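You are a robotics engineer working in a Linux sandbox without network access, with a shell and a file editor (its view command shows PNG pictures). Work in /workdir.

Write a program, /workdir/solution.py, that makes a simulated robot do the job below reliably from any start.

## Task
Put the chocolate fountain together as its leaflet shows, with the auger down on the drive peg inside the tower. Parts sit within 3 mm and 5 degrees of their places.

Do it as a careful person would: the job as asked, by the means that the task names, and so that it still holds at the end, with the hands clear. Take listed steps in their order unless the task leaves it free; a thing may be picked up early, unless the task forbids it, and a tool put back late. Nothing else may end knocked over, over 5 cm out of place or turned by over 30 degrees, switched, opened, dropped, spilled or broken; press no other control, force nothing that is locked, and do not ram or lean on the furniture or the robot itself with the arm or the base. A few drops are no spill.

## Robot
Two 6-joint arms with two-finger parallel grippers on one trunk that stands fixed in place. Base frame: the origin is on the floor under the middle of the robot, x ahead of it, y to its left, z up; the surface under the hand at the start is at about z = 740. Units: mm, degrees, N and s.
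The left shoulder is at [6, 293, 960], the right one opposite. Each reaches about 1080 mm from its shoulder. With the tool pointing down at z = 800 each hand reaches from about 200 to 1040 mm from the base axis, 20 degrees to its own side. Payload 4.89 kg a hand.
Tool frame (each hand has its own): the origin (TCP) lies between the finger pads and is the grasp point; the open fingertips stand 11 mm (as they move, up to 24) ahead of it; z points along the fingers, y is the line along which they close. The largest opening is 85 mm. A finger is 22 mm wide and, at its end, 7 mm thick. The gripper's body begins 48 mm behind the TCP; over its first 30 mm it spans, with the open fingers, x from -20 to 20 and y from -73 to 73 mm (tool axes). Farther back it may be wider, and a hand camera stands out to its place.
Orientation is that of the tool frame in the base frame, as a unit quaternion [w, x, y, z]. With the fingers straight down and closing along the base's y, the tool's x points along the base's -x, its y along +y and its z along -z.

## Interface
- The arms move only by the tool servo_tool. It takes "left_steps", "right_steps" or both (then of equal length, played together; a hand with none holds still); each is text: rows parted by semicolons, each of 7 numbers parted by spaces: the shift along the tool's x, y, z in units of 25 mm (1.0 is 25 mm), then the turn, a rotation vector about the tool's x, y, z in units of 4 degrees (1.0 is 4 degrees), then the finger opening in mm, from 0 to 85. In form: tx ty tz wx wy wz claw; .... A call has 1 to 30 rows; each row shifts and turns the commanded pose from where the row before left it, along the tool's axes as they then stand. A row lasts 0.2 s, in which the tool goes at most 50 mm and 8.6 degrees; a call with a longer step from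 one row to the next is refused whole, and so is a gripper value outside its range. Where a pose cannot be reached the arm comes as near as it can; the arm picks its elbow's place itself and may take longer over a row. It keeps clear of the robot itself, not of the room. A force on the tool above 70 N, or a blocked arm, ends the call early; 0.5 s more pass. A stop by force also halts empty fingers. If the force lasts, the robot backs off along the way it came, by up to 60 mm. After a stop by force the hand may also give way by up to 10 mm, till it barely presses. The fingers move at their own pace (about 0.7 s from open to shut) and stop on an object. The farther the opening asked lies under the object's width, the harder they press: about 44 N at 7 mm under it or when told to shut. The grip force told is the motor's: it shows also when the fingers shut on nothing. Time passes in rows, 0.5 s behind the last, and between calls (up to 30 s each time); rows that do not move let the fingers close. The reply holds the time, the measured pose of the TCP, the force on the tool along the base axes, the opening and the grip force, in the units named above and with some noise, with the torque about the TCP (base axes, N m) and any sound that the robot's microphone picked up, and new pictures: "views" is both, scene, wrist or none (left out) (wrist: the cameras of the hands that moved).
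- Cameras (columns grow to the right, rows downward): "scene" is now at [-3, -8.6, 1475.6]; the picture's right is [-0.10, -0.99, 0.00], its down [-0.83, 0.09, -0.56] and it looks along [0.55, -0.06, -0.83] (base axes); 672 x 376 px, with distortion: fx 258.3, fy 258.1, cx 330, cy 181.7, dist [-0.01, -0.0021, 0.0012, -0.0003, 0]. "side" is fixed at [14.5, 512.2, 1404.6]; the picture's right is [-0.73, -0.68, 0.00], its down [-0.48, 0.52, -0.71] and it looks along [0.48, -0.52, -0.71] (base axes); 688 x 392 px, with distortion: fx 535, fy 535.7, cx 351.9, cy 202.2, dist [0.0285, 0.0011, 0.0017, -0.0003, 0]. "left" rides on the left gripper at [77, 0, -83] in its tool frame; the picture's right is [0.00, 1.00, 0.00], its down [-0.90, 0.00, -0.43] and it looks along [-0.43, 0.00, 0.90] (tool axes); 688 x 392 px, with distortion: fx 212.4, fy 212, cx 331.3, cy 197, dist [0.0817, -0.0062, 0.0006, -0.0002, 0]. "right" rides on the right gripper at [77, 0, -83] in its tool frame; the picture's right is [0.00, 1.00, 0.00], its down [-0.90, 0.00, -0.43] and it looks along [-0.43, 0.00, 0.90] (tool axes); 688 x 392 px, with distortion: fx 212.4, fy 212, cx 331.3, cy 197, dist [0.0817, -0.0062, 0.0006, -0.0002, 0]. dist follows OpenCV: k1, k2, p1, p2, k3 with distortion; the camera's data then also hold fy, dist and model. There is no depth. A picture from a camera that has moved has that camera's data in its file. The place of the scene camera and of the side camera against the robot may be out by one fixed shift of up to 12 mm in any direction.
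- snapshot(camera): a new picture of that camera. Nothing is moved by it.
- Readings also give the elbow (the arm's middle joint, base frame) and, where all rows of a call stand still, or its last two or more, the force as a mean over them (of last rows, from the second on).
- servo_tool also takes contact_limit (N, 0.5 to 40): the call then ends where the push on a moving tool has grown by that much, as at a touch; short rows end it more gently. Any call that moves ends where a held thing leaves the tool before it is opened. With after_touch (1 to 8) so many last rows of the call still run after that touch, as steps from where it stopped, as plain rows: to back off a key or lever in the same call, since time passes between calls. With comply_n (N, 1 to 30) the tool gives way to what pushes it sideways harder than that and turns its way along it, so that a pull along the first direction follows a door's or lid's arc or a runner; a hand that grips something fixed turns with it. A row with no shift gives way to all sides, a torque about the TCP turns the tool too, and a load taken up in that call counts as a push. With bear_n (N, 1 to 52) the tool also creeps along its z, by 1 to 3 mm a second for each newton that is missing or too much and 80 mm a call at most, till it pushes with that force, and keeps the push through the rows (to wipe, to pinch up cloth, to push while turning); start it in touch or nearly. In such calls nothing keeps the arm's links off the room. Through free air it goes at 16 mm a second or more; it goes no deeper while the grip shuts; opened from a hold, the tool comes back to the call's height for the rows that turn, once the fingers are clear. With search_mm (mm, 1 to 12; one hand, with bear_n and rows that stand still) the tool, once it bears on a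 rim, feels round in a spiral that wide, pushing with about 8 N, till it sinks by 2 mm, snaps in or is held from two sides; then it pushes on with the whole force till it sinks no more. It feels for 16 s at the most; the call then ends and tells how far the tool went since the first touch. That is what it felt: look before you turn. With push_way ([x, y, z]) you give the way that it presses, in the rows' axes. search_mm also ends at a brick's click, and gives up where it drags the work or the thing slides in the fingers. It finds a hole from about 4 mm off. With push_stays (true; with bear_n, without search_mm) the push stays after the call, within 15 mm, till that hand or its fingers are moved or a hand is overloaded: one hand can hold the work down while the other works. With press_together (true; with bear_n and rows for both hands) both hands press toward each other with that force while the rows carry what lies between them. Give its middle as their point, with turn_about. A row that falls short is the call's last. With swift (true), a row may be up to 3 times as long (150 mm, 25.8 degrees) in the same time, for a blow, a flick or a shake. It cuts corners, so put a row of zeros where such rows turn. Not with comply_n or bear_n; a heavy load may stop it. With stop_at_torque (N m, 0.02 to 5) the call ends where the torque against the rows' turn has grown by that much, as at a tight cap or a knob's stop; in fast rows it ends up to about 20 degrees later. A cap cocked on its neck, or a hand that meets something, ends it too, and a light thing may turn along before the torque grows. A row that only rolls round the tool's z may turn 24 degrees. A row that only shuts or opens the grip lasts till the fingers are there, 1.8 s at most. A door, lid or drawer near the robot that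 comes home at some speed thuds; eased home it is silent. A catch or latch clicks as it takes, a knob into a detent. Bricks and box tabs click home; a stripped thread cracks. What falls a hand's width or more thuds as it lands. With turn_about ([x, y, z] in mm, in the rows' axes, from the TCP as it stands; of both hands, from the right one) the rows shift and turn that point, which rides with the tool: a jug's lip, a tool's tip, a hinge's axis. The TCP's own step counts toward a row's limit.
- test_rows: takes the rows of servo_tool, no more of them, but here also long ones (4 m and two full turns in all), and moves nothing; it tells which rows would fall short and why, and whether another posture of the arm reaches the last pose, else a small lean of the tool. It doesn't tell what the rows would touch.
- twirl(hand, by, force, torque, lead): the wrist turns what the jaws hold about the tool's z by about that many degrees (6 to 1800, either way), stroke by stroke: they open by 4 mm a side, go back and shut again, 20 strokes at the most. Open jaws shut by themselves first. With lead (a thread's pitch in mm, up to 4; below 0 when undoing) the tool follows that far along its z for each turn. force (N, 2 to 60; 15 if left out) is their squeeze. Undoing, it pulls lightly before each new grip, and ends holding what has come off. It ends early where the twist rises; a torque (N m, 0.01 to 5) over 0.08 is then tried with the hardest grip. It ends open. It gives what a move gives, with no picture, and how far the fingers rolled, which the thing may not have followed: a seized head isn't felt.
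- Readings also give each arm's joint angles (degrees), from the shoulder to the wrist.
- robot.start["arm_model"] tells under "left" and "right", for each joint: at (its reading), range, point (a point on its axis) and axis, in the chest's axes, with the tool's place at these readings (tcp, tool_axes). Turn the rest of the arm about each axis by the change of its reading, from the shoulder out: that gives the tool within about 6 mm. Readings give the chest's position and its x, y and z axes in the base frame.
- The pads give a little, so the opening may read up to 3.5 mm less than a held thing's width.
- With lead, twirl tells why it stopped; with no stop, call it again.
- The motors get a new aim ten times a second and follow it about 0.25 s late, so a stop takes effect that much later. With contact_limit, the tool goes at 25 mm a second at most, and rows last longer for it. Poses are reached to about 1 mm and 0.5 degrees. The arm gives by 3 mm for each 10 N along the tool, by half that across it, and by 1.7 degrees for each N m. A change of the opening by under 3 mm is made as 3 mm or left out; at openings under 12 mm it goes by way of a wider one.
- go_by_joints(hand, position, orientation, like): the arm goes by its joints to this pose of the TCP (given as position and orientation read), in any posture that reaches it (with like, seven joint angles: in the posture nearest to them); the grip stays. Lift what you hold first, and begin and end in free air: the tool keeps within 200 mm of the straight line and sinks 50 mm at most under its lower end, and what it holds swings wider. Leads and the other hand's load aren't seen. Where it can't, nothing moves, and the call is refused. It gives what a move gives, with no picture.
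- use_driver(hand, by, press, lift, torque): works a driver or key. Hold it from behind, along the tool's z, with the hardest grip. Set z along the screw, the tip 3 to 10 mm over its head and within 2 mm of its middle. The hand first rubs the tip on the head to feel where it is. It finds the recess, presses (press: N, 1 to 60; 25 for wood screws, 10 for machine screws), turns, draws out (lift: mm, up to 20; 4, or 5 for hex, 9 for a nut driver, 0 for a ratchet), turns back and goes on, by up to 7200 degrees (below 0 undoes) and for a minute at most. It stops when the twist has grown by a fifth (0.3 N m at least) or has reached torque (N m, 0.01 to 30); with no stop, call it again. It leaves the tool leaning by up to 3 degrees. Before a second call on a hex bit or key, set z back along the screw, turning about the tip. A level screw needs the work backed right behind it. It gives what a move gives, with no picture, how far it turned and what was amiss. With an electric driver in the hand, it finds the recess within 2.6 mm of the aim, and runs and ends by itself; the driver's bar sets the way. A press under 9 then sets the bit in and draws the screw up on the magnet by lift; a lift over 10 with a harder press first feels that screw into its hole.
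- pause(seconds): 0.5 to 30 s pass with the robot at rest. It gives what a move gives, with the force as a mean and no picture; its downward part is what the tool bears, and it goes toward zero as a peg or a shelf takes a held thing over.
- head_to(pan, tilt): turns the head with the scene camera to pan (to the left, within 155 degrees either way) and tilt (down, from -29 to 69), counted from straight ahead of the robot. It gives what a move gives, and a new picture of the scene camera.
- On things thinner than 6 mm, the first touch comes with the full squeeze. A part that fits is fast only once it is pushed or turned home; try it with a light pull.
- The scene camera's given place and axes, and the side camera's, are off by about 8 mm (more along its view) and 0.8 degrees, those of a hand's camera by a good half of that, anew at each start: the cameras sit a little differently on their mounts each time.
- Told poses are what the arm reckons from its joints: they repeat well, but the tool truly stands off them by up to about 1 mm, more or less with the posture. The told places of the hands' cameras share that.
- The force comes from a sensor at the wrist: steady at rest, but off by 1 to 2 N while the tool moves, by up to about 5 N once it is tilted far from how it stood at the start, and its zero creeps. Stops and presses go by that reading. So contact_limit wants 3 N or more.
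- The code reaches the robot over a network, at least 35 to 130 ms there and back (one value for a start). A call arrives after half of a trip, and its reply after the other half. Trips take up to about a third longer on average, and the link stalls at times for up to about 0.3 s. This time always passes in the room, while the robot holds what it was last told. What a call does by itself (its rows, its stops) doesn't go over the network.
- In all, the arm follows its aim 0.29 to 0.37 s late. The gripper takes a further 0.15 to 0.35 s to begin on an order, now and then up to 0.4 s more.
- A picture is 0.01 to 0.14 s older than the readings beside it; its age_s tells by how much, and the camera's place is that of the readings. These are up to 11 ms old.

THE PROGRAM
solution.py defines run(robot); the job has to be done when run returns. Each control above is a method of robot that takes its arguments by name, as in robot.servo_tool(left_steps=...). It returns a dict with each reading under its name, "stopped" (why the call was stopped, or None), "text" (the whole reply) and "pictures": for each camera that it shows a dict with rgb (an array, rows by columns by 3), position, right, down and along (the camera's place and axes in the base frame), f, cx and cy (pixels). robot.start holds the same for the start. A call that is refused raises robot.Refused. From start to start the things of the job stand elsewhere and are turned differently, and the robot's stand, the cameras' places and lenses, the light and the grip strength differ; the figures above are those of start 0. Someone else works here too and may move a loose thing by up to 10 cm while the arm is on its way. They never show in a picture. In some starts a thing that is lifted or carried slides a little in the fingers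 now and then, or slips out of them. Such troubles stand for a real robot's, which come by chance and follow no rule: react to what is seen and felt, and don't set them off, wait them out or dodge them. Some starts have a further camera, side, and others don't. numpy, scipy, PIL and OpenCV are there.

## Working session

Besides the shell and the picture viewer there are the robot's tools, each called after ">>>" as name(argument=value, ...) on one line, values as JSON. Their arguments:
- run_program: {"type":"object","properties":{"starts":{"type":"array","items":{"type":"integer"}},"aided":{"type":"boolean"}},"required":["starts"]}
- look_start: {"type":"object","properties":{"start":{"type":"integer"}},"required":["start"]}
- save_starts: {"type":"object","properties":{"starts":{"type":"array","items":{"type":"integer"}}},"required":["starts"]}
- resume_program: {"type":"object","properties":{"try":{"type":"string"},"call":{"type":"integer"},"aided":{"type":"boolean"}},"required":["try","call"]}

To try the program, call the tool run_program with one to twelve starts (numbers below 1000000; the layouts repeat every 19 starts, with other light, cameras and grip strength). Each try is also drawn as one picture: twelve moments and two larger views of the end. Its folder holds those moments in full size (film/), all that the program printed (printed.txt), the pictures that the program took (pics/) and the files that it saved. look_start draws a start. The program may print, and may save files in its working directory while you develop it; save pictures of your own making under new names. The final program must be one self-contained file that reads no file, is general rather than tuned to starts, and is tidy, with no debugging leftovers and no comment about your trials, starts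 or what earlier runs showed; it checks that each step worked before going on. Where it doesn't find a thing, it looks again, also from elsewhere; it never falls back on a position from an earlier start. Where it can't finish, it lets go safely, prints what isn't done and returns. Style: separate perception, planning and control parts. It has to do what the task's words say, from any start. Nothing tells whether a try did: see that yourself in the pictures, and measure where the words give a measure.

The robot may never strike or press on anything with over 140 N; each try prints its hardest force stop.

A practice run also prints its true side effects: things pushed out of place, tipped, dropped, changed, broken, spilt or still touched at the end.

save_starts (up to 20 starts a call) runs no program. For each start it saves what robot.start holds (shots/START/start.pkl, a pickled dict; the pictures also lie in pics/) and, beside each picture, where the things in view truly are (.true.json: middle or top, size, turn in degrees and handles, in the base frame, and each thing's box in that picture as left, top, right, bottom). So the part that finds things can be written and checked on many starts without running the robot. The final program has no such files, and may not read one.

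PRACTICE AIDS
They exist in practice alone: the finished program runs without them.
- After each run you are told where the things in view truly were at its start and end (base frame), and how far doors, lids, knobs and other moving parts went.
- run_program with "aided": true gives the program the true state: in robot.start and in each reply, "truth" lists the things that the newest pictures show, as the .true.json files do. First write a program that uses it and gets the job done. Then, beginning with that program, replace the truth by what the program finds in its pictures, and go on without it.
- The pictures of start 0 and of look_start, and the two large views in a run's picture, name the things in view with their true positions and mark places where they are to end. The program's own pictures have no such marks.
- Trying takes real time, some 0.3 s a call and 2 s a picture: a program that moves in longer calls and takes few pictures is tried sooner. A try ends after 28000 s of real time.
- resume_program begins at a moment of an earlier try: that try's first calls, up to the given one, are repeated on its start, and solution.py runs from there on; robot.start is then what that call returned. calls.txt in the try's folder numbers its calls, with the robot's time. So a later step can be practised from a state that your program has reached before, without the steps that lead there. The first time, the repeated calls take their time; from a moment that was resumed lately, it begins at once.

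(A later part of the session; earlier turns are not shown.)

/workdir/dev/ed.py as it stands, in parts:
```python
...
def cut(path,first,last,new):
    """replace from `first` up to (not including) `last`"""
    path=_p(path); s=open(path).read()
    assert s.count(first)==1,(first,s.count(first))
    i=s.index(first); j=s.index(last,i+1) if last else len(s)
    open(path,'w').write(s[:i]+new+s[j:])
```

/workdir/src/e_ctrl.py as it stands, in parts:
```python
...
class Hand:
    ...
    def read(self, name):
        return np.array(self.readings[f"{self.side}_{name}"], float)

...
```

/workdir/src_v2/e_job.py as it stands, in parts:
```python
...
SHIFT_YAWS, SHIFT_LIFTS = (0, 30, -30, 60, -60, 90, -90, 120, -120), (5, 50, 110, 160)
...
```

```bash
cd /workdir; ls; ls src src_v2 dev; cat dev/ed.py; cat dev/build.sh; wc -l src/* src_v2/*; cat /tmp/e.py
```

```text
__pycache__
dev
pics
proto
runs
shots
solution.py
src
src_v1
src_v2
start0
dev:
build.sh
cases.py
d.sh
drop.py
e1.py
e2.py
e3.py
e4.py
e5.py
ed.py
ends.py
ev.sh
lib0.py
lib1.py
load.py
mont.py
seat.py
showlog.py
v1.py
v2.py
v3.py
v4.py
v5.py
vis0.py
wrap.py

src:
a_head.py
b_see.py
c_match.py
d_plan.py
e_ctrl.py
f_job.py

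src_v2:
a_head.py
b_see.py
c_plan.py
d_ctrl.py
e_job.py
KEYS={'A':'src/a_head.py','B':'src/b_see.py','M':'src/c_match.py','C':'src/d_plan.py','D':'src/e_ctrl.py','E':'src/f_job.py','W':'dev/wrap.py'}
def _p(path):
    path=KEYS.get(path,path); return path if path.startswith('/') else '/workdir/'+path
def sub(path,old,new):
    path=_p(path); s=open(path).read()
    assert s.count(old)==1,(path,old,s.count(old))
    open(path,'w').write(s.replace(old,new))
def cut(path,first,last,new):
    """replace from `first` up to (not including) `last`"""
    path=_p(path); s=open(path).read()
    assert s.count(first)==1,(first,s.count(first))
    i=s.index(first); j=s.index(last,i+1) if last else len(s)
    open(path,'w').write(s[:i]+new+s[j:])
#!/bin/sh
cd /workdir; cat src/[a-y]_*.py > solution.py
[ "$1" = final ] || cat $2 dev/wrap.py >> solution.py
python -m py_compile solution.py
   215 src/a_head.py
   328 src/b_see.py
   210 src/c_match.py
   355 src/d_plan.py
   124 src/e_ctrl.py
   477 src/f_job.py
   120 src_v2/a_head.py
   398 src_v2/b_see.py
   308 src_v2/c_plan.py
   121 src_v2/d_ctrl.py
   477 src_v2/e_job.py
  3133 total
exec(open('/workdir/dev/ed.py').read())
sub('A','from itertools import product','from itertools import islice, product')
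sub('D','''        return self.play(between(self.pose, goal, step), contact_limit=force)
''','''        start = self.pose
        start[3] += 360 * round((goal[3] - start[3]) / 360)
        return self.play(between(start, goal, step), contact_limit=force)
''')
sub('C','''    back = -axes_of(grip.pose)[:, 2]
    if abs(angle_between(back, placement.axes[:, 2]) - tilt) > STEEPEST:
        return []
    source = frame_along(placement.axes[:, 2], back)
    rotations = turn(UP, np.arange(0, 360, 30)) @ turn([0, 1, 0], -tilt) @ source.T
    found = []
    for rotation in sorted(rotations, key=lambda rotation: -rotation.trace()):
        axes = rotation @ placement.axes
        foot = -part.height / 2 * axes[:, 2]
        found.append(Placement(np.append(foot[:2], -(hull(part, 3) @ axes[2]).min()), axes))
    return found
''','''    source = frame_along(placement.axes[:, 2], -axes_of(grip.pose)[:, 2])
    axes = turn([0, 1, 0], -tilt) @ source.T @ placement.axes
    foot = np.append(-part.height / 2 * axes[:2, 2], -(hull(part, 3) @ axes[2]).min())
    pose = holding(in_hand(grip.pose, placement), Placement(foot, axes))
    _, _, z, radius = carried(pose[None], hand_spheres(grip.width + SIDE_PLAY))[0].T
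    if lean_of(pose) > STEEPEST or (z - radius + 5 * (radius < 5)).min() < 8:
        return []
    return sorted((Placement(spin @ foot, spin @ axes) for spin in turn(UP, np.arange(0, 360, 30))),
                  key=lambda landing: -(landing.axes * placement.axes).sum())
''')
sub('C','''    They differ by turns about the vertical; those that turn the part least come first.
''','''    They differ by turns about the vertical; those that turn the part least come first. There are
    none if the hand would have to lean too far or come too close to the table.
''')
cut('E','SHIFT_YAWS','LOOK_HEIGHT,','')
sub('E','''                     (215, 0, 25))
''','''                     (215, 0, 25))
SURE_MATCH, FAIR_MATCH = 0.09, 0.065
''')
cut('E','# How a lying part is moved','class Job','''# How a fallen part is moved: the grip, the poses that carry it, the pose that sets it down and the
# placement that it then takes.
Shift = namedtuple("Shift", "hand grip way end goal")


''')
cut('E','        self.clutter = None ','        self.fitted = []','''        self.clutter = None     # points that fill whatever is not known as a part of the fountain
        self.fixtures = None    # those points as they were when a part was last taken
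        self.loose = {}         # the placements of the parts that are still to be fitted
        self.tried = []         # the poses in which fallen parts have been gripped
''')
cut('E','    def room(self','    def go(self','''    def known(self, without=None):
        """The placements of the fountain and of the loose parts."""
        fountain = {part: Placement(self.base + part.seat * UP) for part in [BASE] + self.fitted}
        return fountain | {part: at for part, at in self.loose.items() if part is not without}

    def room(self, hand, without=None):
        other = next(each for each in self.hands if each is not hand)
        _, y, _, radius = hand.body().T
        return Room(self.table, self.front, min(self.wall, (y - radius).min() - 5), self.clutter,
                    self.known(without), other.body())

    def planner(self, hand, opening=None, without=None):
        if self.load and self.load.hand is hand:
            return Planner(hand.arm, self.room(hand, self.load.part), hand.opening,
                           self.load.placement.carry(hull(self.load.part)))
        return Planner(hand.arm, self.room(hand, without), opening or hand.order)

    def hand_near(self, place):
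        return min(self.hands, key=lambda hand: apart(hand.arm.root, place))

''')
sub('E','if np.linalg.norm(hand.pose[4:]) > 5:','if lean_of(hand.pose) > 5:')
sub('E','''        self.front, self.wall = table_edges(views, foot, self.table)
''','''        self.front, self.wall = table_edges(views, foot, self.table)
        self.clutter = cKDTree(Grid(foot, 700, 14).places(self.table + 138))  # until it is mapped
''')
cut('E','    def survey(self','    def look_down','''    def survey(self, setbacks):
        """Look the table over with both hands and take stock of what is on it."""
        views = []
        for hand in self.hands:
            shots = self.sweep(hand, shift=(0, -40, 40)[setbacks % 3])
            if not self.calibrated:
                _, self.base = find_standing([hand.view(shot) for shot in shots], BASE,
                                             Grid((600, 0), 600, 3), self.table, slack=4)
            if hand not in self.calibrated:
                shots += self.calibrate(hand)
            self.park(hand)
            views += [hand.view(shot) for shot in shots]
        self.track_base(views[-1:], tolerance=4)
        self.front, self.wall = table_edges(views, self.base, self.table)
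        things = map_clutter(views, self.base, self.table, self.front, self.wall)
        self.loose = find_parts(views, self.to_do, self.base, self.front, self.wall)
        part = self.to_do[0]
        if setbacks:  # it may have fallen, and upside down it looks much the same
            self.loose.pop(part, None)
        self.set_clutter(things)
        if part not in self.loose:
            self.loose[part] = self.search(part, views)
            self.set_clutter(things)

    def set_clutter(self, things):
        surfaces = np.vstack([at.carry(hull(part)) for part, at in self.known().items()])
        self.clutter = cKDTree(things[level_gaps(things, surfaces) > 22])

''')
sub('E','''        hand = min(self.hands, key=lambda hand: apart(hand.arm.root, target))
        views = []
''','''        hand, views = self.hand_near(target), []
''')
cut('E','    # ---- taking a part','    def recognise','''    def look_for(self, part, place):
        """The best match for the part, in any pose, near this place: its score and placement."""
        on_fountain = apart(place, self.base) < 20
        views = [EdgeView(view, self.known(without=part))
                 for view in self.look_round(place, 250 if on_fountain else 170)]
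        if len(views) < 2:
            return 0.0, None
        middles, axes = rests_on_fountain(part, self.base, self.fitted)
        if not on_fountain:
            near = np.linalg.norm(middles - place, axis=1) < 55
            more = rests_on_table(part, Grid(place, 42, 5).places(self.table))
            middles, axes = np.vstack([middles[near], more[0]]), np.vstack([axes[near], more[1]])
        return find_anyhow(views, part, middles, axes, blur=3)[0]

    def search(self, part, views):
        """Find the part however it lies: on the fountain, or where something is new on the table."""
        places = Grid(self.base, 560, 7).places(self.table)
        places = places[level_gaps(places, self.clutter.data) < 9]
        if self.fixtures is not None:
            places = places[level_gaps(places, self.fixtures) > 15]
        leads = [(SURE_MATCH, self.base + 80 * UP)]
        if len(places):
            views = [EdgeView(view, self.known()) for view in views[-10:] + views[:-10][:5]]
            for score, placement in find_anyhow(views, part, *rests_on_table(part, places), blur=2):
                if all(apart(placement.middle(part), place) > 45 for _, place in leads):
                    leads.append((score, placement.middle(part)))
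        best, best_score = None, FAIR_MATCH
        for _, place in sorted(leads[:4], key=lambda lead: -lead[0]):
            score, placement = self.look_for(part, place)
            if score > best_score:
                best, best_score = placement, score
            if score > SURE_MATCH:
                break
        if best is None:
            self.fixtures = None
            raise Setback(f"the {part.name} was not found")
        return best

    # ---- taking a standing part

    @staticmethod
    def choose(options, least=3.0):
        """Of (planner, poses, result) options, the result of the one with the most merit, if any."""
        best, best_merit = None, -np.inf
        for planner, poses, result in options:
            gap, merit = planner.merit(poses)
            if gap >= least and merit > best_merit:
                best, best_merit = result, merit
        return best

    def plan_take(self, part):
        """The hand and the yaw to take the part from above, if it stands on the table with room."""
        placement, high, options = self.loose[part], self.base + PARK_HEIGHT * UP, []
        if placement.tilt > 12 or placement.foot[2] > self.table + 15:
            return None
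        foot = np.append(placement.middle(part)[:2], self.table)
        self.loose[part] = Placement(foot)
        for hand in self.hands:
            if hand.arm.solve(pose_at(high, hand.arm.bearing(high))[None])[0][0] > 0:
                planner = self.planner(hand, part.take_opening, without=part)
                options += [(planner, between(pose_at(foot + part.grip_height * UP, yaw),
                                              pose_at(foot + LOOK_HEIGHT * UP, yaw), 20), (hand, yaw))
                            for yaw in YAWS]
        return self.choose(options)

    def take(self, part, hand, yaw):
        """Grip a standing part from above."""
        foot = self.loose[part].foot
        hand.order = part.take_opening
        view = self.look_down(hand, foot, yaw)
        if part is not AUGER:
            _, foot = find_standing([view], part, Grid(foot, part.radius + 25, 1.5), foot[2])
        foot = self.recognise(view, part, foot, first_look=True)
        self.go(hand, pose_at(foot + LOOK_HEIGHT * UP, yaw))
        self.approach(hand, pose_at(foot + (part.height + 55) * UP, yaw), part)
        foot = self.recognise(hand.view(), part, foot)
        self.approach(hand, pose_at(foot + part.grip_height * UP, yaw), part)
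        self.clasp(hand, part, part.grip_width)
        foot, axes = self.load.placement
        self.load = self.load._replace(placement=Placement(foot * [1, 0, 1], axes))  # it is centred
        self.draw_out(self.planner(hand).way_out(hand.pose))

''')
cut('E','    def recognise','    @staticmethod\n    def approach','''    def recognise(self, view, part, guess, first_look=False):
        """The exact foot of a part that stands near the guess."""
        foot, share = measure_standing([view], part, guess)
        if share < 0.65 or (apart(foot, guess) > 4 and not first_look):
            raise Setback(f"the {part.name} is not where it was seen")
        if not first_look or foot[2] < guess[2] + 5:
            foot[2] = guess[2]
        self.loose[part] = Placement(foot)
        return foot

''')
cut('E','    def clasp(self, hand, part','    def let_go','''    def clasp(self, hand, part, width):
        if not hand.clasp(width):
            raise Setback(f"the {part.name} is not well in the fingers")
        self.load = Load(hand, part, in_hand(hand.pose, self.loose[part]), hand.pose)
        self.fixtures = self.clutter.data

    def draw_out(self, goal):
        if self.load.hand.feel(goal, force=14):
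            raise Setback(f"the {self.load.part.name} is caught on something")

''')
cut('E','    # ---- standing a lying part up','    # ---- fitting it','''    # ---- standing a fallen part up

    def grip_options(self, part, placement, tilts):
        """The grips that have room and can set the part down at one of the tilts, the best first.

        Each comes as (hand, grip, landings).
        """
        rooms, found = [self.room(hand, without=part) for hand in self.hands], []
        for grip in grips_on(part, placement):
            ends = next(filter(None, (landings(part, placement, grip, tilt) for tilt in tilts)), None)
            if ends is None:
                continue
            repeats = sum(np.linalg.norm(grip.pose - pose) < 30 for pose in self.tried)
            lean = lean_of(holding(in_hand(grip.pose, placement), ends[0]))
            cost = grip.cost + (ends[0].tilt + lean) / 10 + 15 * repeats
            for hand, room in zip(self.hands, rooms):
                gap, merit = Planner(hand.arm, room, grip.width + SIDE_PLAY).merit(way_in(grip.pose))
                if gap >= 1.5:
                    found.append((merit - cost, (hand, grip, ends)))
        return [option for _, option in sorted(found, key=lambda item: -item[0])]

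    def plan_shifts(self, part, tilts):
        """Ways to move the part to a roomy spot and set it down there at one of the tilts."""
        placement = self.loose[part]
        for hand, grip, ends in self.grip_options(part, placement, tilts)[:30]:
            room, held = self.room(hand, without=part), in_hand(grip.pose, placement)
            planner = Planner(hand.arm, room, grip.width + SIDE_PLAY, held.carry(hull(part)))
            if self.planner(hand, grip.width + SIDE_PLAY).route(hand.pose, way_in(grip.pose)[0]) is None:
                continue
            out = planner.way_out(grip.pose)
            goals = (Placement(spot + foot, axes)
                     for spot, (foot, axes) in product(room.free_spots(placement.middle(part)), ends))
            roomy = (goal for goal in goals if planner.gaps(way_in(holding(held, goal))).min() >= 8)
            for goal in islice(roomy, 12):
                way = planner.carry_way(out, holding(held, goal), held.middle(part))
                if way is not None:
                    yield Shift(hand, grip, way, holding(held, goal), goal)

    def shift(self, part, plan):
        hand, grip = plan.hand, plan.grip
        self.tried.append(grip.pose)
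        hand.order = grip.width + SIDE_PLAY
        self.go(hand, way_in(grip.pose)[0])
        self.approach(hand, grip.pose, part)
        self.clasp(hand, part, grip.width)
        self.draw_out(plan.way[0])
        hand.play(np.vstack([hand.pose, plan.way[1:]]))
        if not hand.feel(moved(plan.end, -15 * UP), force=3, step=3):
            raise Setback(f"the {part.name} did not come down on the table")
        self.let_go(SIDE_PLAY)
        self.loose[part] = plan.goal
        self.park(hand)

    def stand_up(self, part):
        """Put the part on its foot in a roomy spot, first laying it down there if need be."""
        for _ in range(3):
            plan = next(self.plan_shifts(part, part.righting), None)
            if plan:
                self.shift(part, plan)
                self.loose[part] = Placement(np.append(plan.goal.foot[:2], self.table))
                return
            plan = next((plan for plan in islice(self.plan_shifts(part, [part.lying]), 12)
                         if self.grip_options(part, plan.goal, part.righting)), None)
            if not plan:
                break
            self.shift(part, plan)
            score, placement = self.look_for(part, plan.goal.middle(part))
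            if score < FAIR_MATCH:
                raise Setback(f"the {part.name} is not where it was laid")
            self.loose[part] = placement
        raise Setback(f"there is no room to stand the {part.name} up")

''')
cut('E','    def bring_over','    def lower','''    def bring_over(self):
        """Carry the part to just over the fountain. Returns the pose in which it is seated."""
        hand, part, (held, _), _ = self.load

        def held_at(height, yaw):
            return pose_at(self.base + height * UP - axes_of(pose_at(self.base, yaw)) @ held, yaw)

        hover = top_of(self.fitted) + 32
        planner = self.planner(hand)
        swings = (0, 35, 70) if part is AUGER else (0,)
        yaw = self.choose([(planner, [held_at(height, yaw + extra) for extra in swings
                                      for height in (part.seat + 15, hover)], yaw)
                           for yaw in YAWS], least=0.0)
        if yaw is None:
            raise Setback("there is no room to reach the fountain")
        for _ in range(4):
            self.go(hand, held_at(hover, yaw))
            view = hand.view()
            view.hide(part, self.base + hover * UP)
            if not self.track_base([view], tolerance=2):
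                hand.settle(held_at(hover, yaw))
                return held_at(part.seat, yaw)
        raise Setback("the base does not stay in one place")

''')
sub('E','''        for _ in range(2):
            if hand.pose[2] > caught and part is AUGER and hand.twist(66):''','''        for degrees in (66, -66, 66):
            if hand.pose[2] > caught and part is AUGER and hand.twist(degrees):''')
cut('E','    def feel_top','    # ---- the whole','''    def feel_seated(self, hand, part):
        """Whether the part's top is at its height on the fountain, by touch from over it."""
        on_top = pose_at(self.base + (part.seat + part.height + finger_reach(part.top_opening)) * UP,
                         hand.pose[3])
        hand.follow([at_height(hand.pose, max(hand.pose[2], on_top[2] + 35))], CARRY_SPEED)
        hand.grip(part.top_opening)
        hand.settle(at_height(on_top, hand.pose[2]))
        if not hand.feel(moved(on_top, 16 * UP), force=4):
            hand.feel(moved(on_top, -7 * UP), force=4, step=2)
        excess = hand.pose[2] - on_top[2]
        hand.follow([moved(on_top, (excess + 15) * UP)], CARRY_SPEED)
        self.park(hand)
        return abs(excess) < 2.5

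    def check_seated(self, part):
        """Go over the fountain and feel whether the part is on its seat."""
        hand, over = self.hand_near(self.base), self.base + (part.seat + part.height + 75) * UP
        if not self.go_to_first(hand, [pose_at(over, yaw) for yaw in sorted(YAWS, key=abs)]):
            raise Setback("there is no room to reach the fountain")
        return self.feel_seated(hand, part)

    def fit(self, part, setbacks):
        if part not in self.loose:
            raise Setback(f"the {part.name} was not seen standing")
        seat = self.base + part.seat * UP
        if not (np.linalg.norm(self.loose[part].foot - seat) < 8 and self.check_seated(part)):
            if not self.plan_take(part):
                self.stand_up(part)
            if setbacks and self.fitted and not self.check_seated(self.fitted[-1]):
                raise Setback(f"the {self.fitted.pop().name} is no longer on its seat")
            way = self.plan_take(part)
            if not way:
                raise Setback(f"there is no room to take the {part.name}")
            self.take(part, *way)
            self.lower(self.bring_over())
            self.let_go()
            self.loose[part] = Placement(self.base + part.seat * UP)
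            if not self.feel_seated(way[0], part):
                raise Setback(f"the {part.name} is not on its seat")
        del self.loose[part]
        self.fitted.append(part)

''')
sub('E','''                self.survey(shift=(0, -40, 40)[setbacks[self.to_do[0]] % 3])
                for part in self.to_do:
                    self.fit(part)
''','''                self.survey(setbacks[self.to_do[0]])
                for part in self.to_do:
                    self.fit(part, setbacks[part])
''')
sub('A','''    @property
    def grip_height''','''    @property
    def take_opening(self):
        return min(WIDEST, self.grip_width + 30)

    @property
    def grip_height''')
# ---- dev tools
sub('W',"'find_lying',","")
cut('W','def _method','_run=run','''def _dump(s):
    _pk.dump(dict(base=s.base,front=s.front,wall=s.wall,clutter=np.array(s.clutter.data),fixtures=s.fixtures,loose={p.name:tuple(q) for p,q in s.loose.items()},fitted=[p.name for p in s.fitted],readings={k:v for k,v in s.hands[0].readings.items() if k!='pictures'},mounts=[(h.mount,h.offset) for h in s.hands]),open('state%d.pkl'%len(_log),'wb'))
def _true(s,part):
    for l in _log[::-1][:3]:
        for t in l['state'].get('truth',[]):
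            if part.name.split()[0] in t['name']: return np.array(t['centre']),t['tilt']
def _method(name):
    f=getattr(Job,name)
    def w(s,*a,**k):
        t0=_time.process_time()
        if name in('search','stand_up'): _dump(s)
        if name=='shift': p=a[1]; dbg('SHIFT',a[0].name,p.hand.side,'grip',p.grip.pose,'w',p.grip.width,'out',p.way[0][:3]-p.grip.pose[:3],'top',p.way[:,2].max().round(),'end',p.end,'tilt %.0f -> %.0f'%(s.loose[a[0]].tilt,p.goal.tilt))
        r=f(s,*a,**k)
        if name=='survey':
            dbg('STATE',s.base,s.front,s.wall,{p.name:(q.middle(p),round(q.tilt)) for p,q in s.loose.items()}); _dump(s)
        elif name=='look_for': dbg('LOOK',a[0].name,a[1],'-> %.3f'%r[0],r[1] and (r[1].middle(a[0]),round(r[1].tilt)),'true',_true(s,a[0]),'cpu %.0f'%(_time.process_time()-t0))
        elif name=='grip_options': dbg('OPTIONS',a[0].name,a[2],len(r),'cpu %.0f'%(_time.process_time()-t0))
        elif name=='feel_seated': dbg('RESULT',name,a[1].name,r)
        return r
    setattr(Job,name,w)
for _n in('survey','feel_seated','search','look_for','shift','grip_options','stand_up'): _method(_n)
''')
sub('dev/load.py',"j.clutter=st['clutter']","j.clutter=cKDTree(st['clutter']); j.fixtures=st.get('fixtures')")
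sub('dev/cases.py',"F=Fountain(st['base'],LEAFLET_ORDER[:LEAFLET_ORDER.index(part)])","F=list(LEAFLET_ORDER[:LEAFLET_ORDER.index(part)])")
sub('dev/cases.py',"known=F.placements()","known={p:Placement(st['base']+p.seat*UP) for p in [BASE]+F}")
sub('/tmp/t4.py',"rests_on_fountain(part,F)","rests_on_fountain(part,base,F)")
```

```bash
cd /workdir; python - <<'E'
s=open('/tmp/e.py').read()
i=s.index("cut('E','SHIFT_YAWS'")
s="exec(open('/workdir/dev/ed.py').read())\n"+s[i:].replace("cut('E','SHIFT_YAWS','LOOK_HEIGHT,','')","cut('E','SHIFT_YAWS, SHIFT_LIFTS','LOOK_HEIGHT,','')")
open('/tmp/e2.py','w').write(s)
E
cmp src/f_job.py src_v2/e_job.py; cp dev/wrap.py /tmp/wrap_old.py; python /tmp/e2.py; dev/build.sh; cat src/a_head.py src/b_see.py
```

```text
"""Put the chocolate fountain together: auger, tower, large tier, small tier, crown.

Lengths are in mm, angles in degrees and places in the robot's base frame.
The file has five parts: shapes, perception, planning, control and the job itself.
"""
from collections import Counter, namedtuple
from contextlib import suppress
from dataclasses import dataclass
from functools import lru_cache
from itertools import islice, product

import cv2
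import numpy as np
from scipy import ndimage
from scipy.optimize import least_squares
from scipy.spatial import cKDTree
from scipy.spatial.transform import Rotation

# ======================================================================================
# Shapes
# ======================================================================================

NOMINAL_TABLE = 740.0
TALLEST = 280  # the leaflets are the tallest things on the table
UP = np.array([0.0, 0.0, 1.0])
FINGERS_DOWN = np.diag([-1.0, 1.0, -1.0])
CAMERA_PLACE = np.array([77.0, 0.0, -83.0])
CAMERA_AXES = np.array([[0.0, -0.902, -0.432], [1.0, 0.0, 0.0], [0.0, -0.432, 0.902]])
CAMERA_PITCH = 25.6
WIDEST = 85.0
HALF_FINGER = 11.0

# A round edge of a part. `layer` names the picture layer that shows it, and `rise` is +1 if that
# layer grows outward across the edge, -1 if it falls. `side` keeps only the arc whose outer wall
# faces the camera ("near") or only the rest ("far").
Ring = namedtuple("Ring", "radius height layer rise side", defaults=[None])

# A round stretch of a part that the fingers can span: the height up to which they may reach along
# it, its width, and the angles from the part's axis at which the hand may come, the best first.
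Hold = namedtuple("Hold", "limit width angles")


@dataclass(frozen=True)
class Part:
    """A part of the fountain. Heights count from its own foot."""
    name: str
    profile: tuple            # the corners (radius, height) of its cross-section
    rings: tuple = ()         # sharp edges, to measure its place by when it stands
    outline: tuple = ()       # rough edges that help to tell it from other things
    seat: float = 0.0         # its foot over the table once it is in place
    grip_width: float = 0.0
    grip_depth: float = 0.0   # how far the fingertips go down past its top to take it
    top_opening: float = 0.0  # the opening at which the fingertips can rest on its top
    holds: tuple = ()         # where it can be taken when it does not stand on the table
    righting: tuple = (0,)    # tilts from which it settles on its foot
    lying: float = 90.0       # another tilt at which it stays put

    @property
    def height(self):
        return max(height for _, height in self.profile)

    @property
    def radius(self):
        return FLIGHT_RADIUS if self is AUGER else max(radius for radius, _ in self.profile)

    @property
    def take_opening(self):
        return min(WIDEST, self.grip_width + 30)

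    @property
    def grip_height(self):
        """The height of the TCP that takes it from above."""
        return self.height - self.grip_depth + finger_reach(self.grip_width)


def tier_profile(rim, neck, bore, shoulder, height):
    """A thin dome with a short neck on top."""
    arc = np.radians(np.linspace(20, 85, 9))
    out, up = ((wave - wave.min()) / np.ptp(wave) for wave in (np.cos(arc), np.sin(arc)))
    inner = tuple(zip(bore + (rim - 3 - bore) * out, (shoulder - 2.5) * up))
    outer = tuple(zip(neck + (rim - neck) * out, shoulder * up))
    return inner[::-1] + outer + ((neck, height), (bore, height), inner[-1])


BASE = Part("base", ((0, 0), (74, 0), (74, 68), (94, 94), (88, 94), (65, 68), (30.2, 68),
                     (30.2, 81.5), (25.4, 81.5), (25.4, 68), (0, 68)),
            rings=(Ring(94, 94, "tint", -1), Ring(30.2, 82.6, "gray", 1, "far"),
                   Ring(30.2, 68.6, "gray", 1, "near"), Ring(25.4, 68.7, "gray", -1, "far"),
                   Ring(25.4, 80.4, "gray", -1, "near")))
BOWL = Part("bowl", BASE.profile, rings=BASE.rings[:1])  # what stays in sight of the base
AUGER = Part("auger", ((0, 0), (10, 0), (10, 24), (5, 24), (5, 112), (7, 112), (7, 134), (0, 134)),
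             seat=68, grip_width=14, grip_depth=21,
             holds=(Hold(112, 14, (45, 55, 35, 20, 65)), Hold(24, 20, (95, 110, 130, 150))))
TOWER = Part("tower", ((22, 58), (22, 0), (25, 0), (25, 58), (22, 58), (22, 97), (18.5, 97),
                       (18.5, 136), (16.3, 136), (16.3, 97)),
             rings=(Ring(16.3, 136, "gray", 1),), outline=(Ring(18.5, 136, "tint", -1, "far"),),
             seat=68, grip_width=37.5, grip_depth=34, top_opening=24,
             holds=(Hold(104, 37.5, (45, 55, 35, 20, 65)), Hold(63, 44, (90, 75, 60)),
                    Hold(42, 50, (95, 110, 130))))
LARGE_TIER = Part("large tier", tier_profile(66, 26.5, 22.2, 29, 42),
                  rings=(Ring(22.2, 42, "gray", 1),), outline=(Ring(60, 10, "tint", -1),),
                  seat=100, grip_width=52.5, grip_depth=13, top_opening=49.5,
                  holds=(Hold(30, 52.5, (0, 20, 40, 55)),), righting=(0, 20, 35, 50), lying=180)
SMALL_TIER = Part("small tier", tier_profile(50, 23.2, 19, 22.5, 36),
                  rings=(Ring(19, 36, "gray", 1),), outline=(Ring(45, 8, "tint", -1),),
                  seat=146, grip_width=46, grip_depth=14, top_opening=43.5,
                  holds=(Hold(23.5, 46, (0, 20, 40, 55)),), righting=(0, 20, 35, 50), lying=180)
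CROWN = Part("crown", ((28, 28), (22, 15), (22, 0), (19, 0), (19, 11), (16, 11), (16, 14), (28, 28)),
             rings=(Ring(28, 28, "tint", -1),), outline=(Ring(16, 15, "gray", 1),),
             seat=192, grip_width=54.5, grip_depth=22, top_opening=44,
             holds=(Hold(13, 54.5, (0, 20, 40, 55, 70)), Hold(15, 44, (130, 120, 105))),
             righting=(0, 15, 30), lying=78)
FLIGHT_RADIUS, FLIGHT_START, FLIGHT_PITCH, FLIGHT_TURNS, FLIGHT_SLOPE = 15.5, 24.2, 24.6, 3.5, 20.0
SHAFT_RADIUS = 5.0
RIM_SLANT, RIM_WIDTH = 28.0, 5.0  # a tier's wall at its rim: off the axis, and between the pads
LEAFLET_ORDER = (AUGER, TOWER, LARGE_TIER, SMALL_TIER, CROWN)


class Placement(namedtuple("Placement", "foot axes", defaults=[np.eye(3)])):
    """Where a part is: the middle of its foot, and its own axes, with z toward its top."""

    @property
    def tilt(self):
        return angle_between(self.axes[:, 2], UP)

    def carry(self, points):
        """Points of the part, in the frame in which it is placed."""
        return self.foot + points @ self.axes.T

    def middle(self, part):
        return self.carry(part.height / 2 * UP)


def top_of(fitted):
    """The height of the fountain with these parts on it."""
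    return max(part.seat + part.height for part in [BASE, *fitted])


def finger_reach(opening):
    """How far the fingertips stand ahead of the TCP: they swing forward as they shut."""
    return 11 + 0.93 * (np.sqrt(57.15 ** 2 - (opening / 2 - 4.93) ** 2) - 43.05)


def turn(axis, degrees):
    """The rotation matrix, or matrices, for these turns about a unit vector."""
    return Rotation.from_rotvec(np.radians(degrees)[..., None] * np.asarray(axis)).as_matrix()


def heading(degrees):
    """The level unit vectors at these angles from the base's x."""
    angle = np.radians(degrees)
    return np.stack([np.cos(angle), np.sin(angle), np.zeros_like(angle)], -1)


def unit(vectors):
    return vectors / np.maximum(np.linalg.norm(vectors, axis=-1, keepdims=True), 1e-9)


def angle_between(a, b):
    return float(np.degrees(np.arccos(np.clip(a @ b, -1, 1))))


def frame_along(axis, toward):
    """Axes whose z is this unit vector and whose x points, as nearly as it can, the other way."""
    across = unit(np.cross(axis, toward + np.array([1e-4, 2e-4, 0.0])))
    return np.stack([np.cross(across, axis), across, axis], -1)


def apart(a, b):
    """Distance between two places, seen from above."""
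    return float(np.hypot(a[0] - b[0], a[1] - b[1]))


def level_gaps(places, points):
    """The distance from each place to the nearest of the points, seen from above."""
    return cKDTree(points[:, :2]).query(places[:, :2])[0]


def thinned(points, cell):
    """The indices of one point out of each cell of this size."""
    return np.unique(np.round(points / cell) @ 1000.0 ** np.arange(points.shape[1]), True)[1]


Skin = namedtuple("Skin", "points normals creases tangents")


@lru_cache
def skin(part, step=0.7):
    """Points all over a part with their normals, and along its sharp edges with their tangents."""
    def circle(radius):
        return heading(np.arange(0, 360, np.degrees(step / max(radius, 1))))

    corners = np.array(part.profile, float)
    slopes = unit(np.diff(corners, axis=0))
    points, normals, creases, tangents = [], [], [], []
    for first, last, (outward, upward) in zip(corners, corners[1:], slopes):
        for radius, height in np.linspace(first, last, int(apart(first, last) / step) + 2):
            points.append(radius * circle(radius) + height * UP)
            normals.append(upward * circle(radius) - outward * UP)
    sharp = np.concatenate([[True], (slopes[1:] * slopes[:-1]).sum(1) < 0.8, [True]])
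    for radius, height in corners[sharp & (corners[:, 0] > 0)]:
        creases.append(radius * circle(radius) + height * UP)
        tangents.append(np.cross(UP, circle(radius)))
    if part is AUGER:
        turns = np.arange(0, FLIGHT_TURNS, step / (2 * np.pi * FLIGHT_RADIUS))
        out, rise = heading(360 * turns), np.outer(FLIGHT_START + FLIGHT_PITCH * turns, UP)
        for radius in np.arange(SHAFT_RADIUS, FLIGHT_RADIUS, step):
            points.append(radius * out + rise)
            normals.append(np.full(out.shape, np.nan))  # only its rim shows as an edge
        creases.append(FLIGHT_RADIUS * out + rise)
        tangents.append(unit(np.gradient(creases[-1], axis=0)))
    return Skin(*(np.float32(np.vstack(rows)) for rows in (points, normals, creases, tangents)))


@lru_cache
def hull(part, cell=10):
    """Points, about this far apart, that stand in for a part's surface."""
    points = np.vstack([skin(part).creases, skin(part).points])
    return points[thinned(points, cell)]

# ======================================================================================
# Perception
# ======================================================================================


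class Grid:
    """A square of level cells; arrays over it are indexed [y, x]."""

    def __init__(self, middle, reach, cell):
        self.cell = cell
        self.size = 2 * int(reach / cell) + 1
        self.corner = np.asarray(middle[:2], float) - cell * (self.size // 2)
        steps = cell * np.arange(self.size)
        self.x, self.y = np.float32(np.meshgrid(self.corner[0] + steps, self.corner[1] + steps))

    def places(self, z):
        return np.column_stack([self.x.ravel(), self.y.ravel(), np.full(self.x.size, z)])

    def distance(self, place):
        return np.hypot(self.x - place[0], self.y - place[1])

    def peaks(self, scores, count, spacing=30):
        """The highest scores that lie apart, each with its place."""
        scores, found = scores.copy(), []
        for _ in range(count):
            at = np.unravel_index(scores.argmax(), scores.shape)
            place = np.array([self.x[at], self.y[at]], float)
            found.append((float(scores[at]), place))
            scores[self.distance(place) < spacing] = -1
        return found


class View:
    """A picture freed of distortion, with its camera's pose and the layers that show things.

    "gray" is the brightness and "pale" the weakest colour. "tint" is zero on the wooden table, lit
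    or shaded, and positive on white and grey things. "thing" runs from 0 on wood to 1 on whatever
    has another colour. "wood" marks what is surely bare table, "seen" what is to be used at all.
    """

    def __init__(self, picture, opening=None, mount=np.zeros(6), offset=np.zeros(3)):
        left, _, right = np.linalg.svd(np.column_stack(
            [picture["right"], picture["down"], picture["along"]]))
        self.told_axes, self.told_place = left @ right, np.array(picture["position"]) - offset
        self.set_mount(mount)
        self.lens = np.array([[picture["f"], 0, picture["cx"]],
                              [0, picture.get("fy", picture["f"]), picture["cy"]], [0, 0, 1.0]])
        rgb = np.asarray(picture["rgb"], np.float32)
        maps = cv2.initUndistortRectifyMap(self.lens, np.array(picture.get("dist", [0.0] * 5)),
                                           None, self.lens, rgb.shape[1::-1], cv2.CV_32FC1)
        seen = np.zeros(rgb.shape[:2], np.float32)
        seen[3:-3, 3:-3] = 1
        seen = cv2.remap(seen, *maps, cv2.INTER_NEAREST)
        if opening is not None:  # a hand's camera: leave out the fingers
            tip = CAMERA_AXES.T @ ([11, 0, finger_reach(opening)] - CAMERA_PLACE)
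            seen[int(self.lens[1, 2] + self.lens[1, 1] * tip[1] / tip[2]) - 10:] = 0
        rgb = cv2.remap(rgb, *maps, cv2.INTER_CUBIC, borderMode=cv2.BORDER_REPLICATE)
        self.layers = self._split(np.maximum(rgb, 0), seen)

    @staticmethod
    def _split(rgb, seen):
        soft = cv2.GaussianBlur(rgb, (0, 0), 0.8) + 2
        warmth = np.log(soft[..., 0] / soft[..., 2])
        lit = (seen > 0) & (soft[..., 0] > 35)
        counts, bounds = np.histogram(warmth[lit], 100, (0.1, 1.1))
        counts = ndimage.gaussian_filter1d(counts.astype(float), 3)
        modes = (counts == ndimage.maximum_filter1d(counts, 9)) & (counts >= 0.15 * counts.max())
        wood = float(bounds[np.flatnonzero(modes)[-1]])
        on_wood = lit & (np.abs(warmth - wood) < 0.06)
        level = float(np.median(soft[..., 1][on_wood])) if on_wood.any() else 128.0
        thing = np.clip(np.maximum(wood - warmth - 0.06, warmth - wood - 0.2) / 0.16, 0, 1)
        return {"seen": seen, "gray": rgb.mean(2) / level, "pale": rgb.min(2) / level,
                "tint": (rgb[..., 2] - rgb[..., 0] * float(np.exp(-wood))) * 2 / level,
                "thing": thing,
                "wood": seen * (cv2.dilate(thing, np.ones((5, 5))) < 0.5)}

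    def set_mount(self, mount):
        """Correct how a hand camera sits on its hand: a shift and a turn along its own axes."""
        self.axes = self.told_axes @ Rotation.from_rotvec(np.radians(mount[3:])).as_matrix()
        self.place = self.told_place + self.told_axes @ mount[:3]

    def hide(self, part, foot):
        """Leave out of account what this part covers in the picture."""
        rim = heading(np.arange(0, 360, 10.0))
        points = np.concatenate([foot + (max(radius, FLIGHT_RADIUS) + 3) * rim + z * UP
                                 for radius, z in part.profile])
        points = points[(points - self.place) @ self.axes[:, 2] > 20]
        if len(points) > 2:
            hull = cv2.convexHull(np.clip(self.project(points), -9999, 9999).astype(np.int32))
            cv2.fillConvexPoly(self.layers["seen"], hull, 0)

    def project(self, points):
        rays = (points - self.place) @ self.axes @ self.lens.T
        return rays[..., :2] / np.maximum(rays[..., 2:], 1e-3)

    def sample(self, layer, pixels):
        flat = np.clip(pixels.reshape(-1, pixels.shape[-2], 2), -9, 9999).astype(np.float32)
        values = cv2.remap(self.layers[layer], flat, None, cv2.INTER_LINEAR)
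        return values.reshape(pixels.shape[:-1])

    def plan(self, layer, grid, z):
        """A layer as it falls on the level plane at height z."""
        to_picture = self.lens @ self.axes.T
        u, v, depth = (np.float32(row[0]) * grid.x + np.float32(row[1]) * grid.y + np.float32(rest)
                       for row, rest in zip(to_picture, to_picture @ (z * UP - self.place)))
        ahead = depth > 30
        depth = np.maximum(depth, 30)
        return cv2.remap(self.layers[layer], u / depth, v / depth, cv2.INTER_LINEAR) * ahead

    def worth(self, grid, z):
        """How much this view has to say about each cell: near and steep sight counts most."""
        drop = max(self.place[2] - z, 1.0)
        reach = np.hypot(grid.distance(self.place), drop)
        return np.minimum(1.6 * self.lens[0, 0] / reach, 1) ** 2 * (drop / reach) ** 2


def ring_kernels(radius):
    """Correlation kernels for the x and y gradients along a circle (radius in cells)."""
    steps = np.arange(-int(radius) - 2, int(radius) + 3)
    x, y = np.meshgrid(steps, steps)
    reach = np.maximum(np.hypot(x, y), 1e-6)
    line = np.maximum(1 - np.abs(reach - radius), 0)
    line /= line.sum()
    return line, line * x / reach, line * y / reach


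def ring_scores(view, part, grid, foot):
    """For each cell: how well the part's rings show if it stands there, and how much is in view."""
    total = shown = full = 0
    for ring in part.rings + part.outline:
        z = foot + ring.height
        seen = cv2.erode((view.plan("seen", grid, z) > 0.99).astype(np.float32), np.ones((5, 5)))
        image = cv2.GaussianBlur(view.plan(ring.layer, grid, z), (0, 0), 1.0)
        gx, gy = cv2.Sobel(image, -1, 1, 0) / 8, cv2.Sobel(image, -1, 0, 1) / 8
        scale = seen / np.sqrt(gx * gx + gy * gy + 0.02 ** 2)
        line, kx, ky = ring_kernels(ring.radius / grid.cell)
        weight = 0.5 if ring.side else 1.0
        total = total + weight * ring.rise * (cv2.filter2D(gx * scale, -1, kx)
                                              + cv2.filter2D(gy * scale, -1, ky))
        shown = shown + weight * cv2.filter2D(seen, -1, line)
        full += weight
    return total / full, shown / full


def standing_auger_scores(view, grid, foot):
    """For each cell: how well a white column that stands there shows against its flanks."""
    away = unit(np.stack([grid.x - view.place[0], grid.y - view.place[1]], -1))
    rows, columns = np.indices(grid.x.shape, np.float32)
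    across_x, across_y = (-away[..., 1] / grid.cell), (away[..., 0] / grid.cell)
    total, shown, cores = 0, 0, []
    heights = np.arange(12, 125, 16)
    for height in heights:
        image = view.plan("thing", grid, foot + height)
        seen = view.plan("seen", grid, foot + height)
        flanks = [cv2.remap(image, (columns + side * across_x).astype(np.float32),
                            (rows + side * across_y).astype(np.float32), cv2.INTER_LINEAR)
                  for side in (-25, 25)]
        core = cv2.GaussianBlur(image, (0, 0), 4 / grid.cell)
        total = total + seen * (core - 0.35 * (flanks[0] + flanks[1]) - 0.3 * np.maximum(*flanks))
        shown = shown + seen
        cores.append(np.where(seen > 0.99, image, 1))
    gaps = 1 - np.mean(cores, 0)
    return total / len(heights) - gaps, shown / len(heights)


def standing_scores(views, part, grid, foot, slack=0.0):
    """The views' joint score for the part standing in each cell; slack allows for camera error."""
    total = weight = 0
    for view in views:
        if part is AUGER:
            scores, shown = standing_auger_scores(view, grid, foot)
        else:
            scores, shown = ring_scores(view, part, grid, foot)
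        if slack:
            scores = ndimage.maximum_filter(scores, 2 * int(slack / grid.cell) + 1)
        worth = view.worth(grid, foot + part.height / 2)
        total, weight = total + worth * scores, weight + worth * shown
    return total / (weight + 0.15)


def find_standing(views, part, grid, z, slack=0.0, allowed=True):
    """The best match for the part standing with its foot at height z: its score and its foot."""
    score, place = grid.peaks(standing_scores(views, part, grid, z, slack) * allowed, 1)[0]
    return score, np.append(place, z)


# A curve that may show as an edge: its points, with the direction along it and outward from it.
Curve = namedtuple("Curve", "points along outward layer rise")


def ring_curves(part, foot, camera):
    """The arcs of the part's rings, counted from its foot, that show from this camera place."""
    outward = heading(np.arange(0, 360, 5.0))
    curves = []
    for ring in part.rings:
        facing = outward @ (camera - foot) - ring.radius
        keep = {None: facing < np.inf, "near": facing > 3, "far": facing < 0}[ring.side]
        out = outward[keep]
        curves.append(Curve(ring.radius * out + ring.height * UP, np.cross(UP, out), out,
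                            ring.layer, ring.rise))
    return curves


def flight_curve(phase, foot, camera):
    """What shows of the rim of a standing auger's flight, which begins at the angle `phase`."""
    turns = np.arange(0.01, FLIGHT_TURNS, 1 / 60)
    outward = heading(phase + 360 * turns)
    keep = (outward @ (camera - foot) > FLIGHT_RADIUS + 5) | (turns > FLIGHT_TURNS - 1)
    out, heights = outward[keep], FLIGHT_START + FLIGHT_PITCH * turns[keep]
    along = unit(np.cross(UP, out) * 2 * np.pi * FLIGHT_RADIUS + FLIGHT_PITCH * UP)
    return Curve(FLIGHT_RADIUS * out + heights[:, None] * UP, along, out, "pale", -1)


def find_edges(view, curve, foot, span):
    """Look across the curve, `span` pixels either way, for its edge in the picture.

    Returns the curve's points that found one, those edges' pixels, the directions across them
    and how many points were in view.
    """
    pixels = view.project(foot + curve.points)
    inside = view.sample("seen", pixels[None])[0] > 0.99 if len(pixels) else np.zeros(0, bool)
    points, pixels = curve.points[inside], pixels[inside]
    if not len(points):
        return points, pixels, pixels, 0
    along = unit(view.project(foot + points + curve.along[inside]) - pixels)
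    across = along[:, ::-1] * [1, -1]
    outward = view.project(foot + points + curve.outward[inside]) - pixels
    across *= np.sign((across * outward).sum(1))[:, None]
    steps = np.arange(-span - 0.75, span + 0.76, 0.25)
    lines = pixels[:, None] + across[:, None] * steps[:, None]
    profile = np.mean([view.sample(curve.layer, lines + k * along[:, None])
                       for k in (-1.5, -0.5, 0.5, 1.5)], 0)
    slope = curve.rise * ndimage.gaussian_filter1d(profile, 2.5, 1, order=1, mode="nearest") * 4
    best = slope[:, 1:-1].argmax(1) + 1
    before, peak, after = (slope[np.arange(len(best)), best + k] for k in (-1, 0, 1))
    offset = steps[best] + 0.125 * (before - after) / np.minimum(before - 2 * peak + after, -1e-9)
    good = (peak > 0.02) & (peak >= before) & (peak >= after)
    return points[good], (pixels + across * offset[:, None])[good], across[good], len(points)


def fit_curves(views, curves_for, foot, spread, spans=(5, 3, 2), mount=None):
    """Shift a part (and, if one is given, the camera mount) till its curves lie on their edges.

    `spread` is how far the foot may be expected to be off along x, y and z. Returns the foot, the
    share of the points in view that lie on an edge, and the mount.
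    """
    first = np.concatenate([foot, [] if mount is None else mount])
    spread = np.concatenate([spread, [] if mount is None else [5, 5, 5, 0.7, 0.7, 0.7]])
    guess, share = first, 0.0
    for span in spans:
        found = [(view, *find_edges(view, curve, guess[:3], span))
                 for view in views for curve in curves_for(guess[:3], view.place)]

        def misses(values):
            if mount is not None:
                for view in views:
                    view.set_mount(values[3:])
            gaps = [((view.project(values[:3] + points) - pixels) * across).sum(1)
                    for view, points, pixels, across, _ in found]
            return np.concatenate(gaps + [0.5 * (values - first) / spread])

        guess = least_squares(misses, guess, loss="cauchy", f_scale=0.2 * span).x
        hits = (np.abs(misses(guess)[:-len(guess)]) < 1.0).sum()
        share = hits / max(sum(item[-1] for item in found), 40)
    return guess[:3], share, guess[3:]


def measure_standing(views, part, foot, spread=(5, 5, 3)):
    """The part's exact foot near a guess, and how much of its edges was found (0 to 1)."""
    if part is not AUGER:
        return fit_curves(views, lambda at, camera: ring_curves(part, at, camera), foot, spread)[:2]
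    fits = [fit_curves(views, lambda at, camera: [flight_curve(phase, at, camera)], foot,
                       (5, 5, 8), spans=(8, 4, 2))[:2] for phase in range(0, 360, 15)]
    return max(fits, key=lambda fit: fit[1])


def calibrate_mount(views, foot):
    """Fit a hand camera's mount and the base's foot together, from several views of the base."""
    return fit_curves(views, lambda at, camera: ring_curves(BASE, at, camera), foot, (10, 10, 3),
                      spans=(10, 6, 4, 3, 2), mount=np.zeros(6))


def overlay(views, grid, z):
    """The views' mean "thing" layer on the plane at height z, and where any of them shows it."""
    weights = [view.plan("seen", grid, z) * view.worth(grid, z) for view in views]
    image = sum(w * view.plan("thing", grid, z) for w, view in zip(weights, views))
    known = sum(weights) > 0.02
    return np.float32(known * image / np.maximum(sum(weights), 1e-3)), np.float32(known)


def table_edges(views, around, table):
    """The x of the table's front edge, and the y of its right end, where the wall stands."""
    grid = Grid(around, 900, 5)
    image, known = overlay(views, grid, table)
    pieces, _ = ndimage.label(ndimage.binary_opening((known > 0) & (image < 0.4), np.ones((5, 5))))
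    top = pieces == np.bincount(pieces[grid.distance(around) < 300], minlength=2)[1:].argmax() + 1
    fronts = np.where(top, grid.x, np.inf).min(1)[np.abs(grid.y[:, 0] - around[1]) < 400]
    front = float(np.median(fronts))
    ends = np.where(top, grid.y, around[1]).min(0)[np.abs(grid.x[0] - front - 200) < 150]
    return front, float(np.median(ends)) if len(ends) else around[1]


def map_clutter(views, around, table, front, wall):
    """Points, 10 mm apart, that fill whatever stands on the table.

    A point is free where some view sees bare wood behind it.
    """
    grid, points = Grid(around, 640, 10), []
    taken = (grid.x > front + 25) & (grid.y > wall + 25)
    for z in table + np.arange(0, TALLEST, 10):
        for view in views:
            taken &= view.plan("wood", grid, z) < 0.99
        points.append(grid.places(z + 5)[taken.ravel()])
    return np.vstack(points)


def find_parts(views, parts, base, front, wall):
    """The placements of those parts that show standing on the table, the plainest first."""
    grid, found = Grid(base, 520, 2), {}
    for part in sorted(parts, key=lambda part: (part is AUGER, part is CROWN, -part.radius)):
        allowed = (grid.x > front) & (grid.y > wall + 10) & (grid.distance(base) > 76 + part.radius / 2)
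        for other, placement in found.items():
            allowed &= grid.distance(placement.foot) > other.radius + part.radius / 2
        score, foot = find_standing(views, part, grid, base[2], allowed=allowed)
        if score > 0.52:
            found[part] = Placement(foot)
    return found
```

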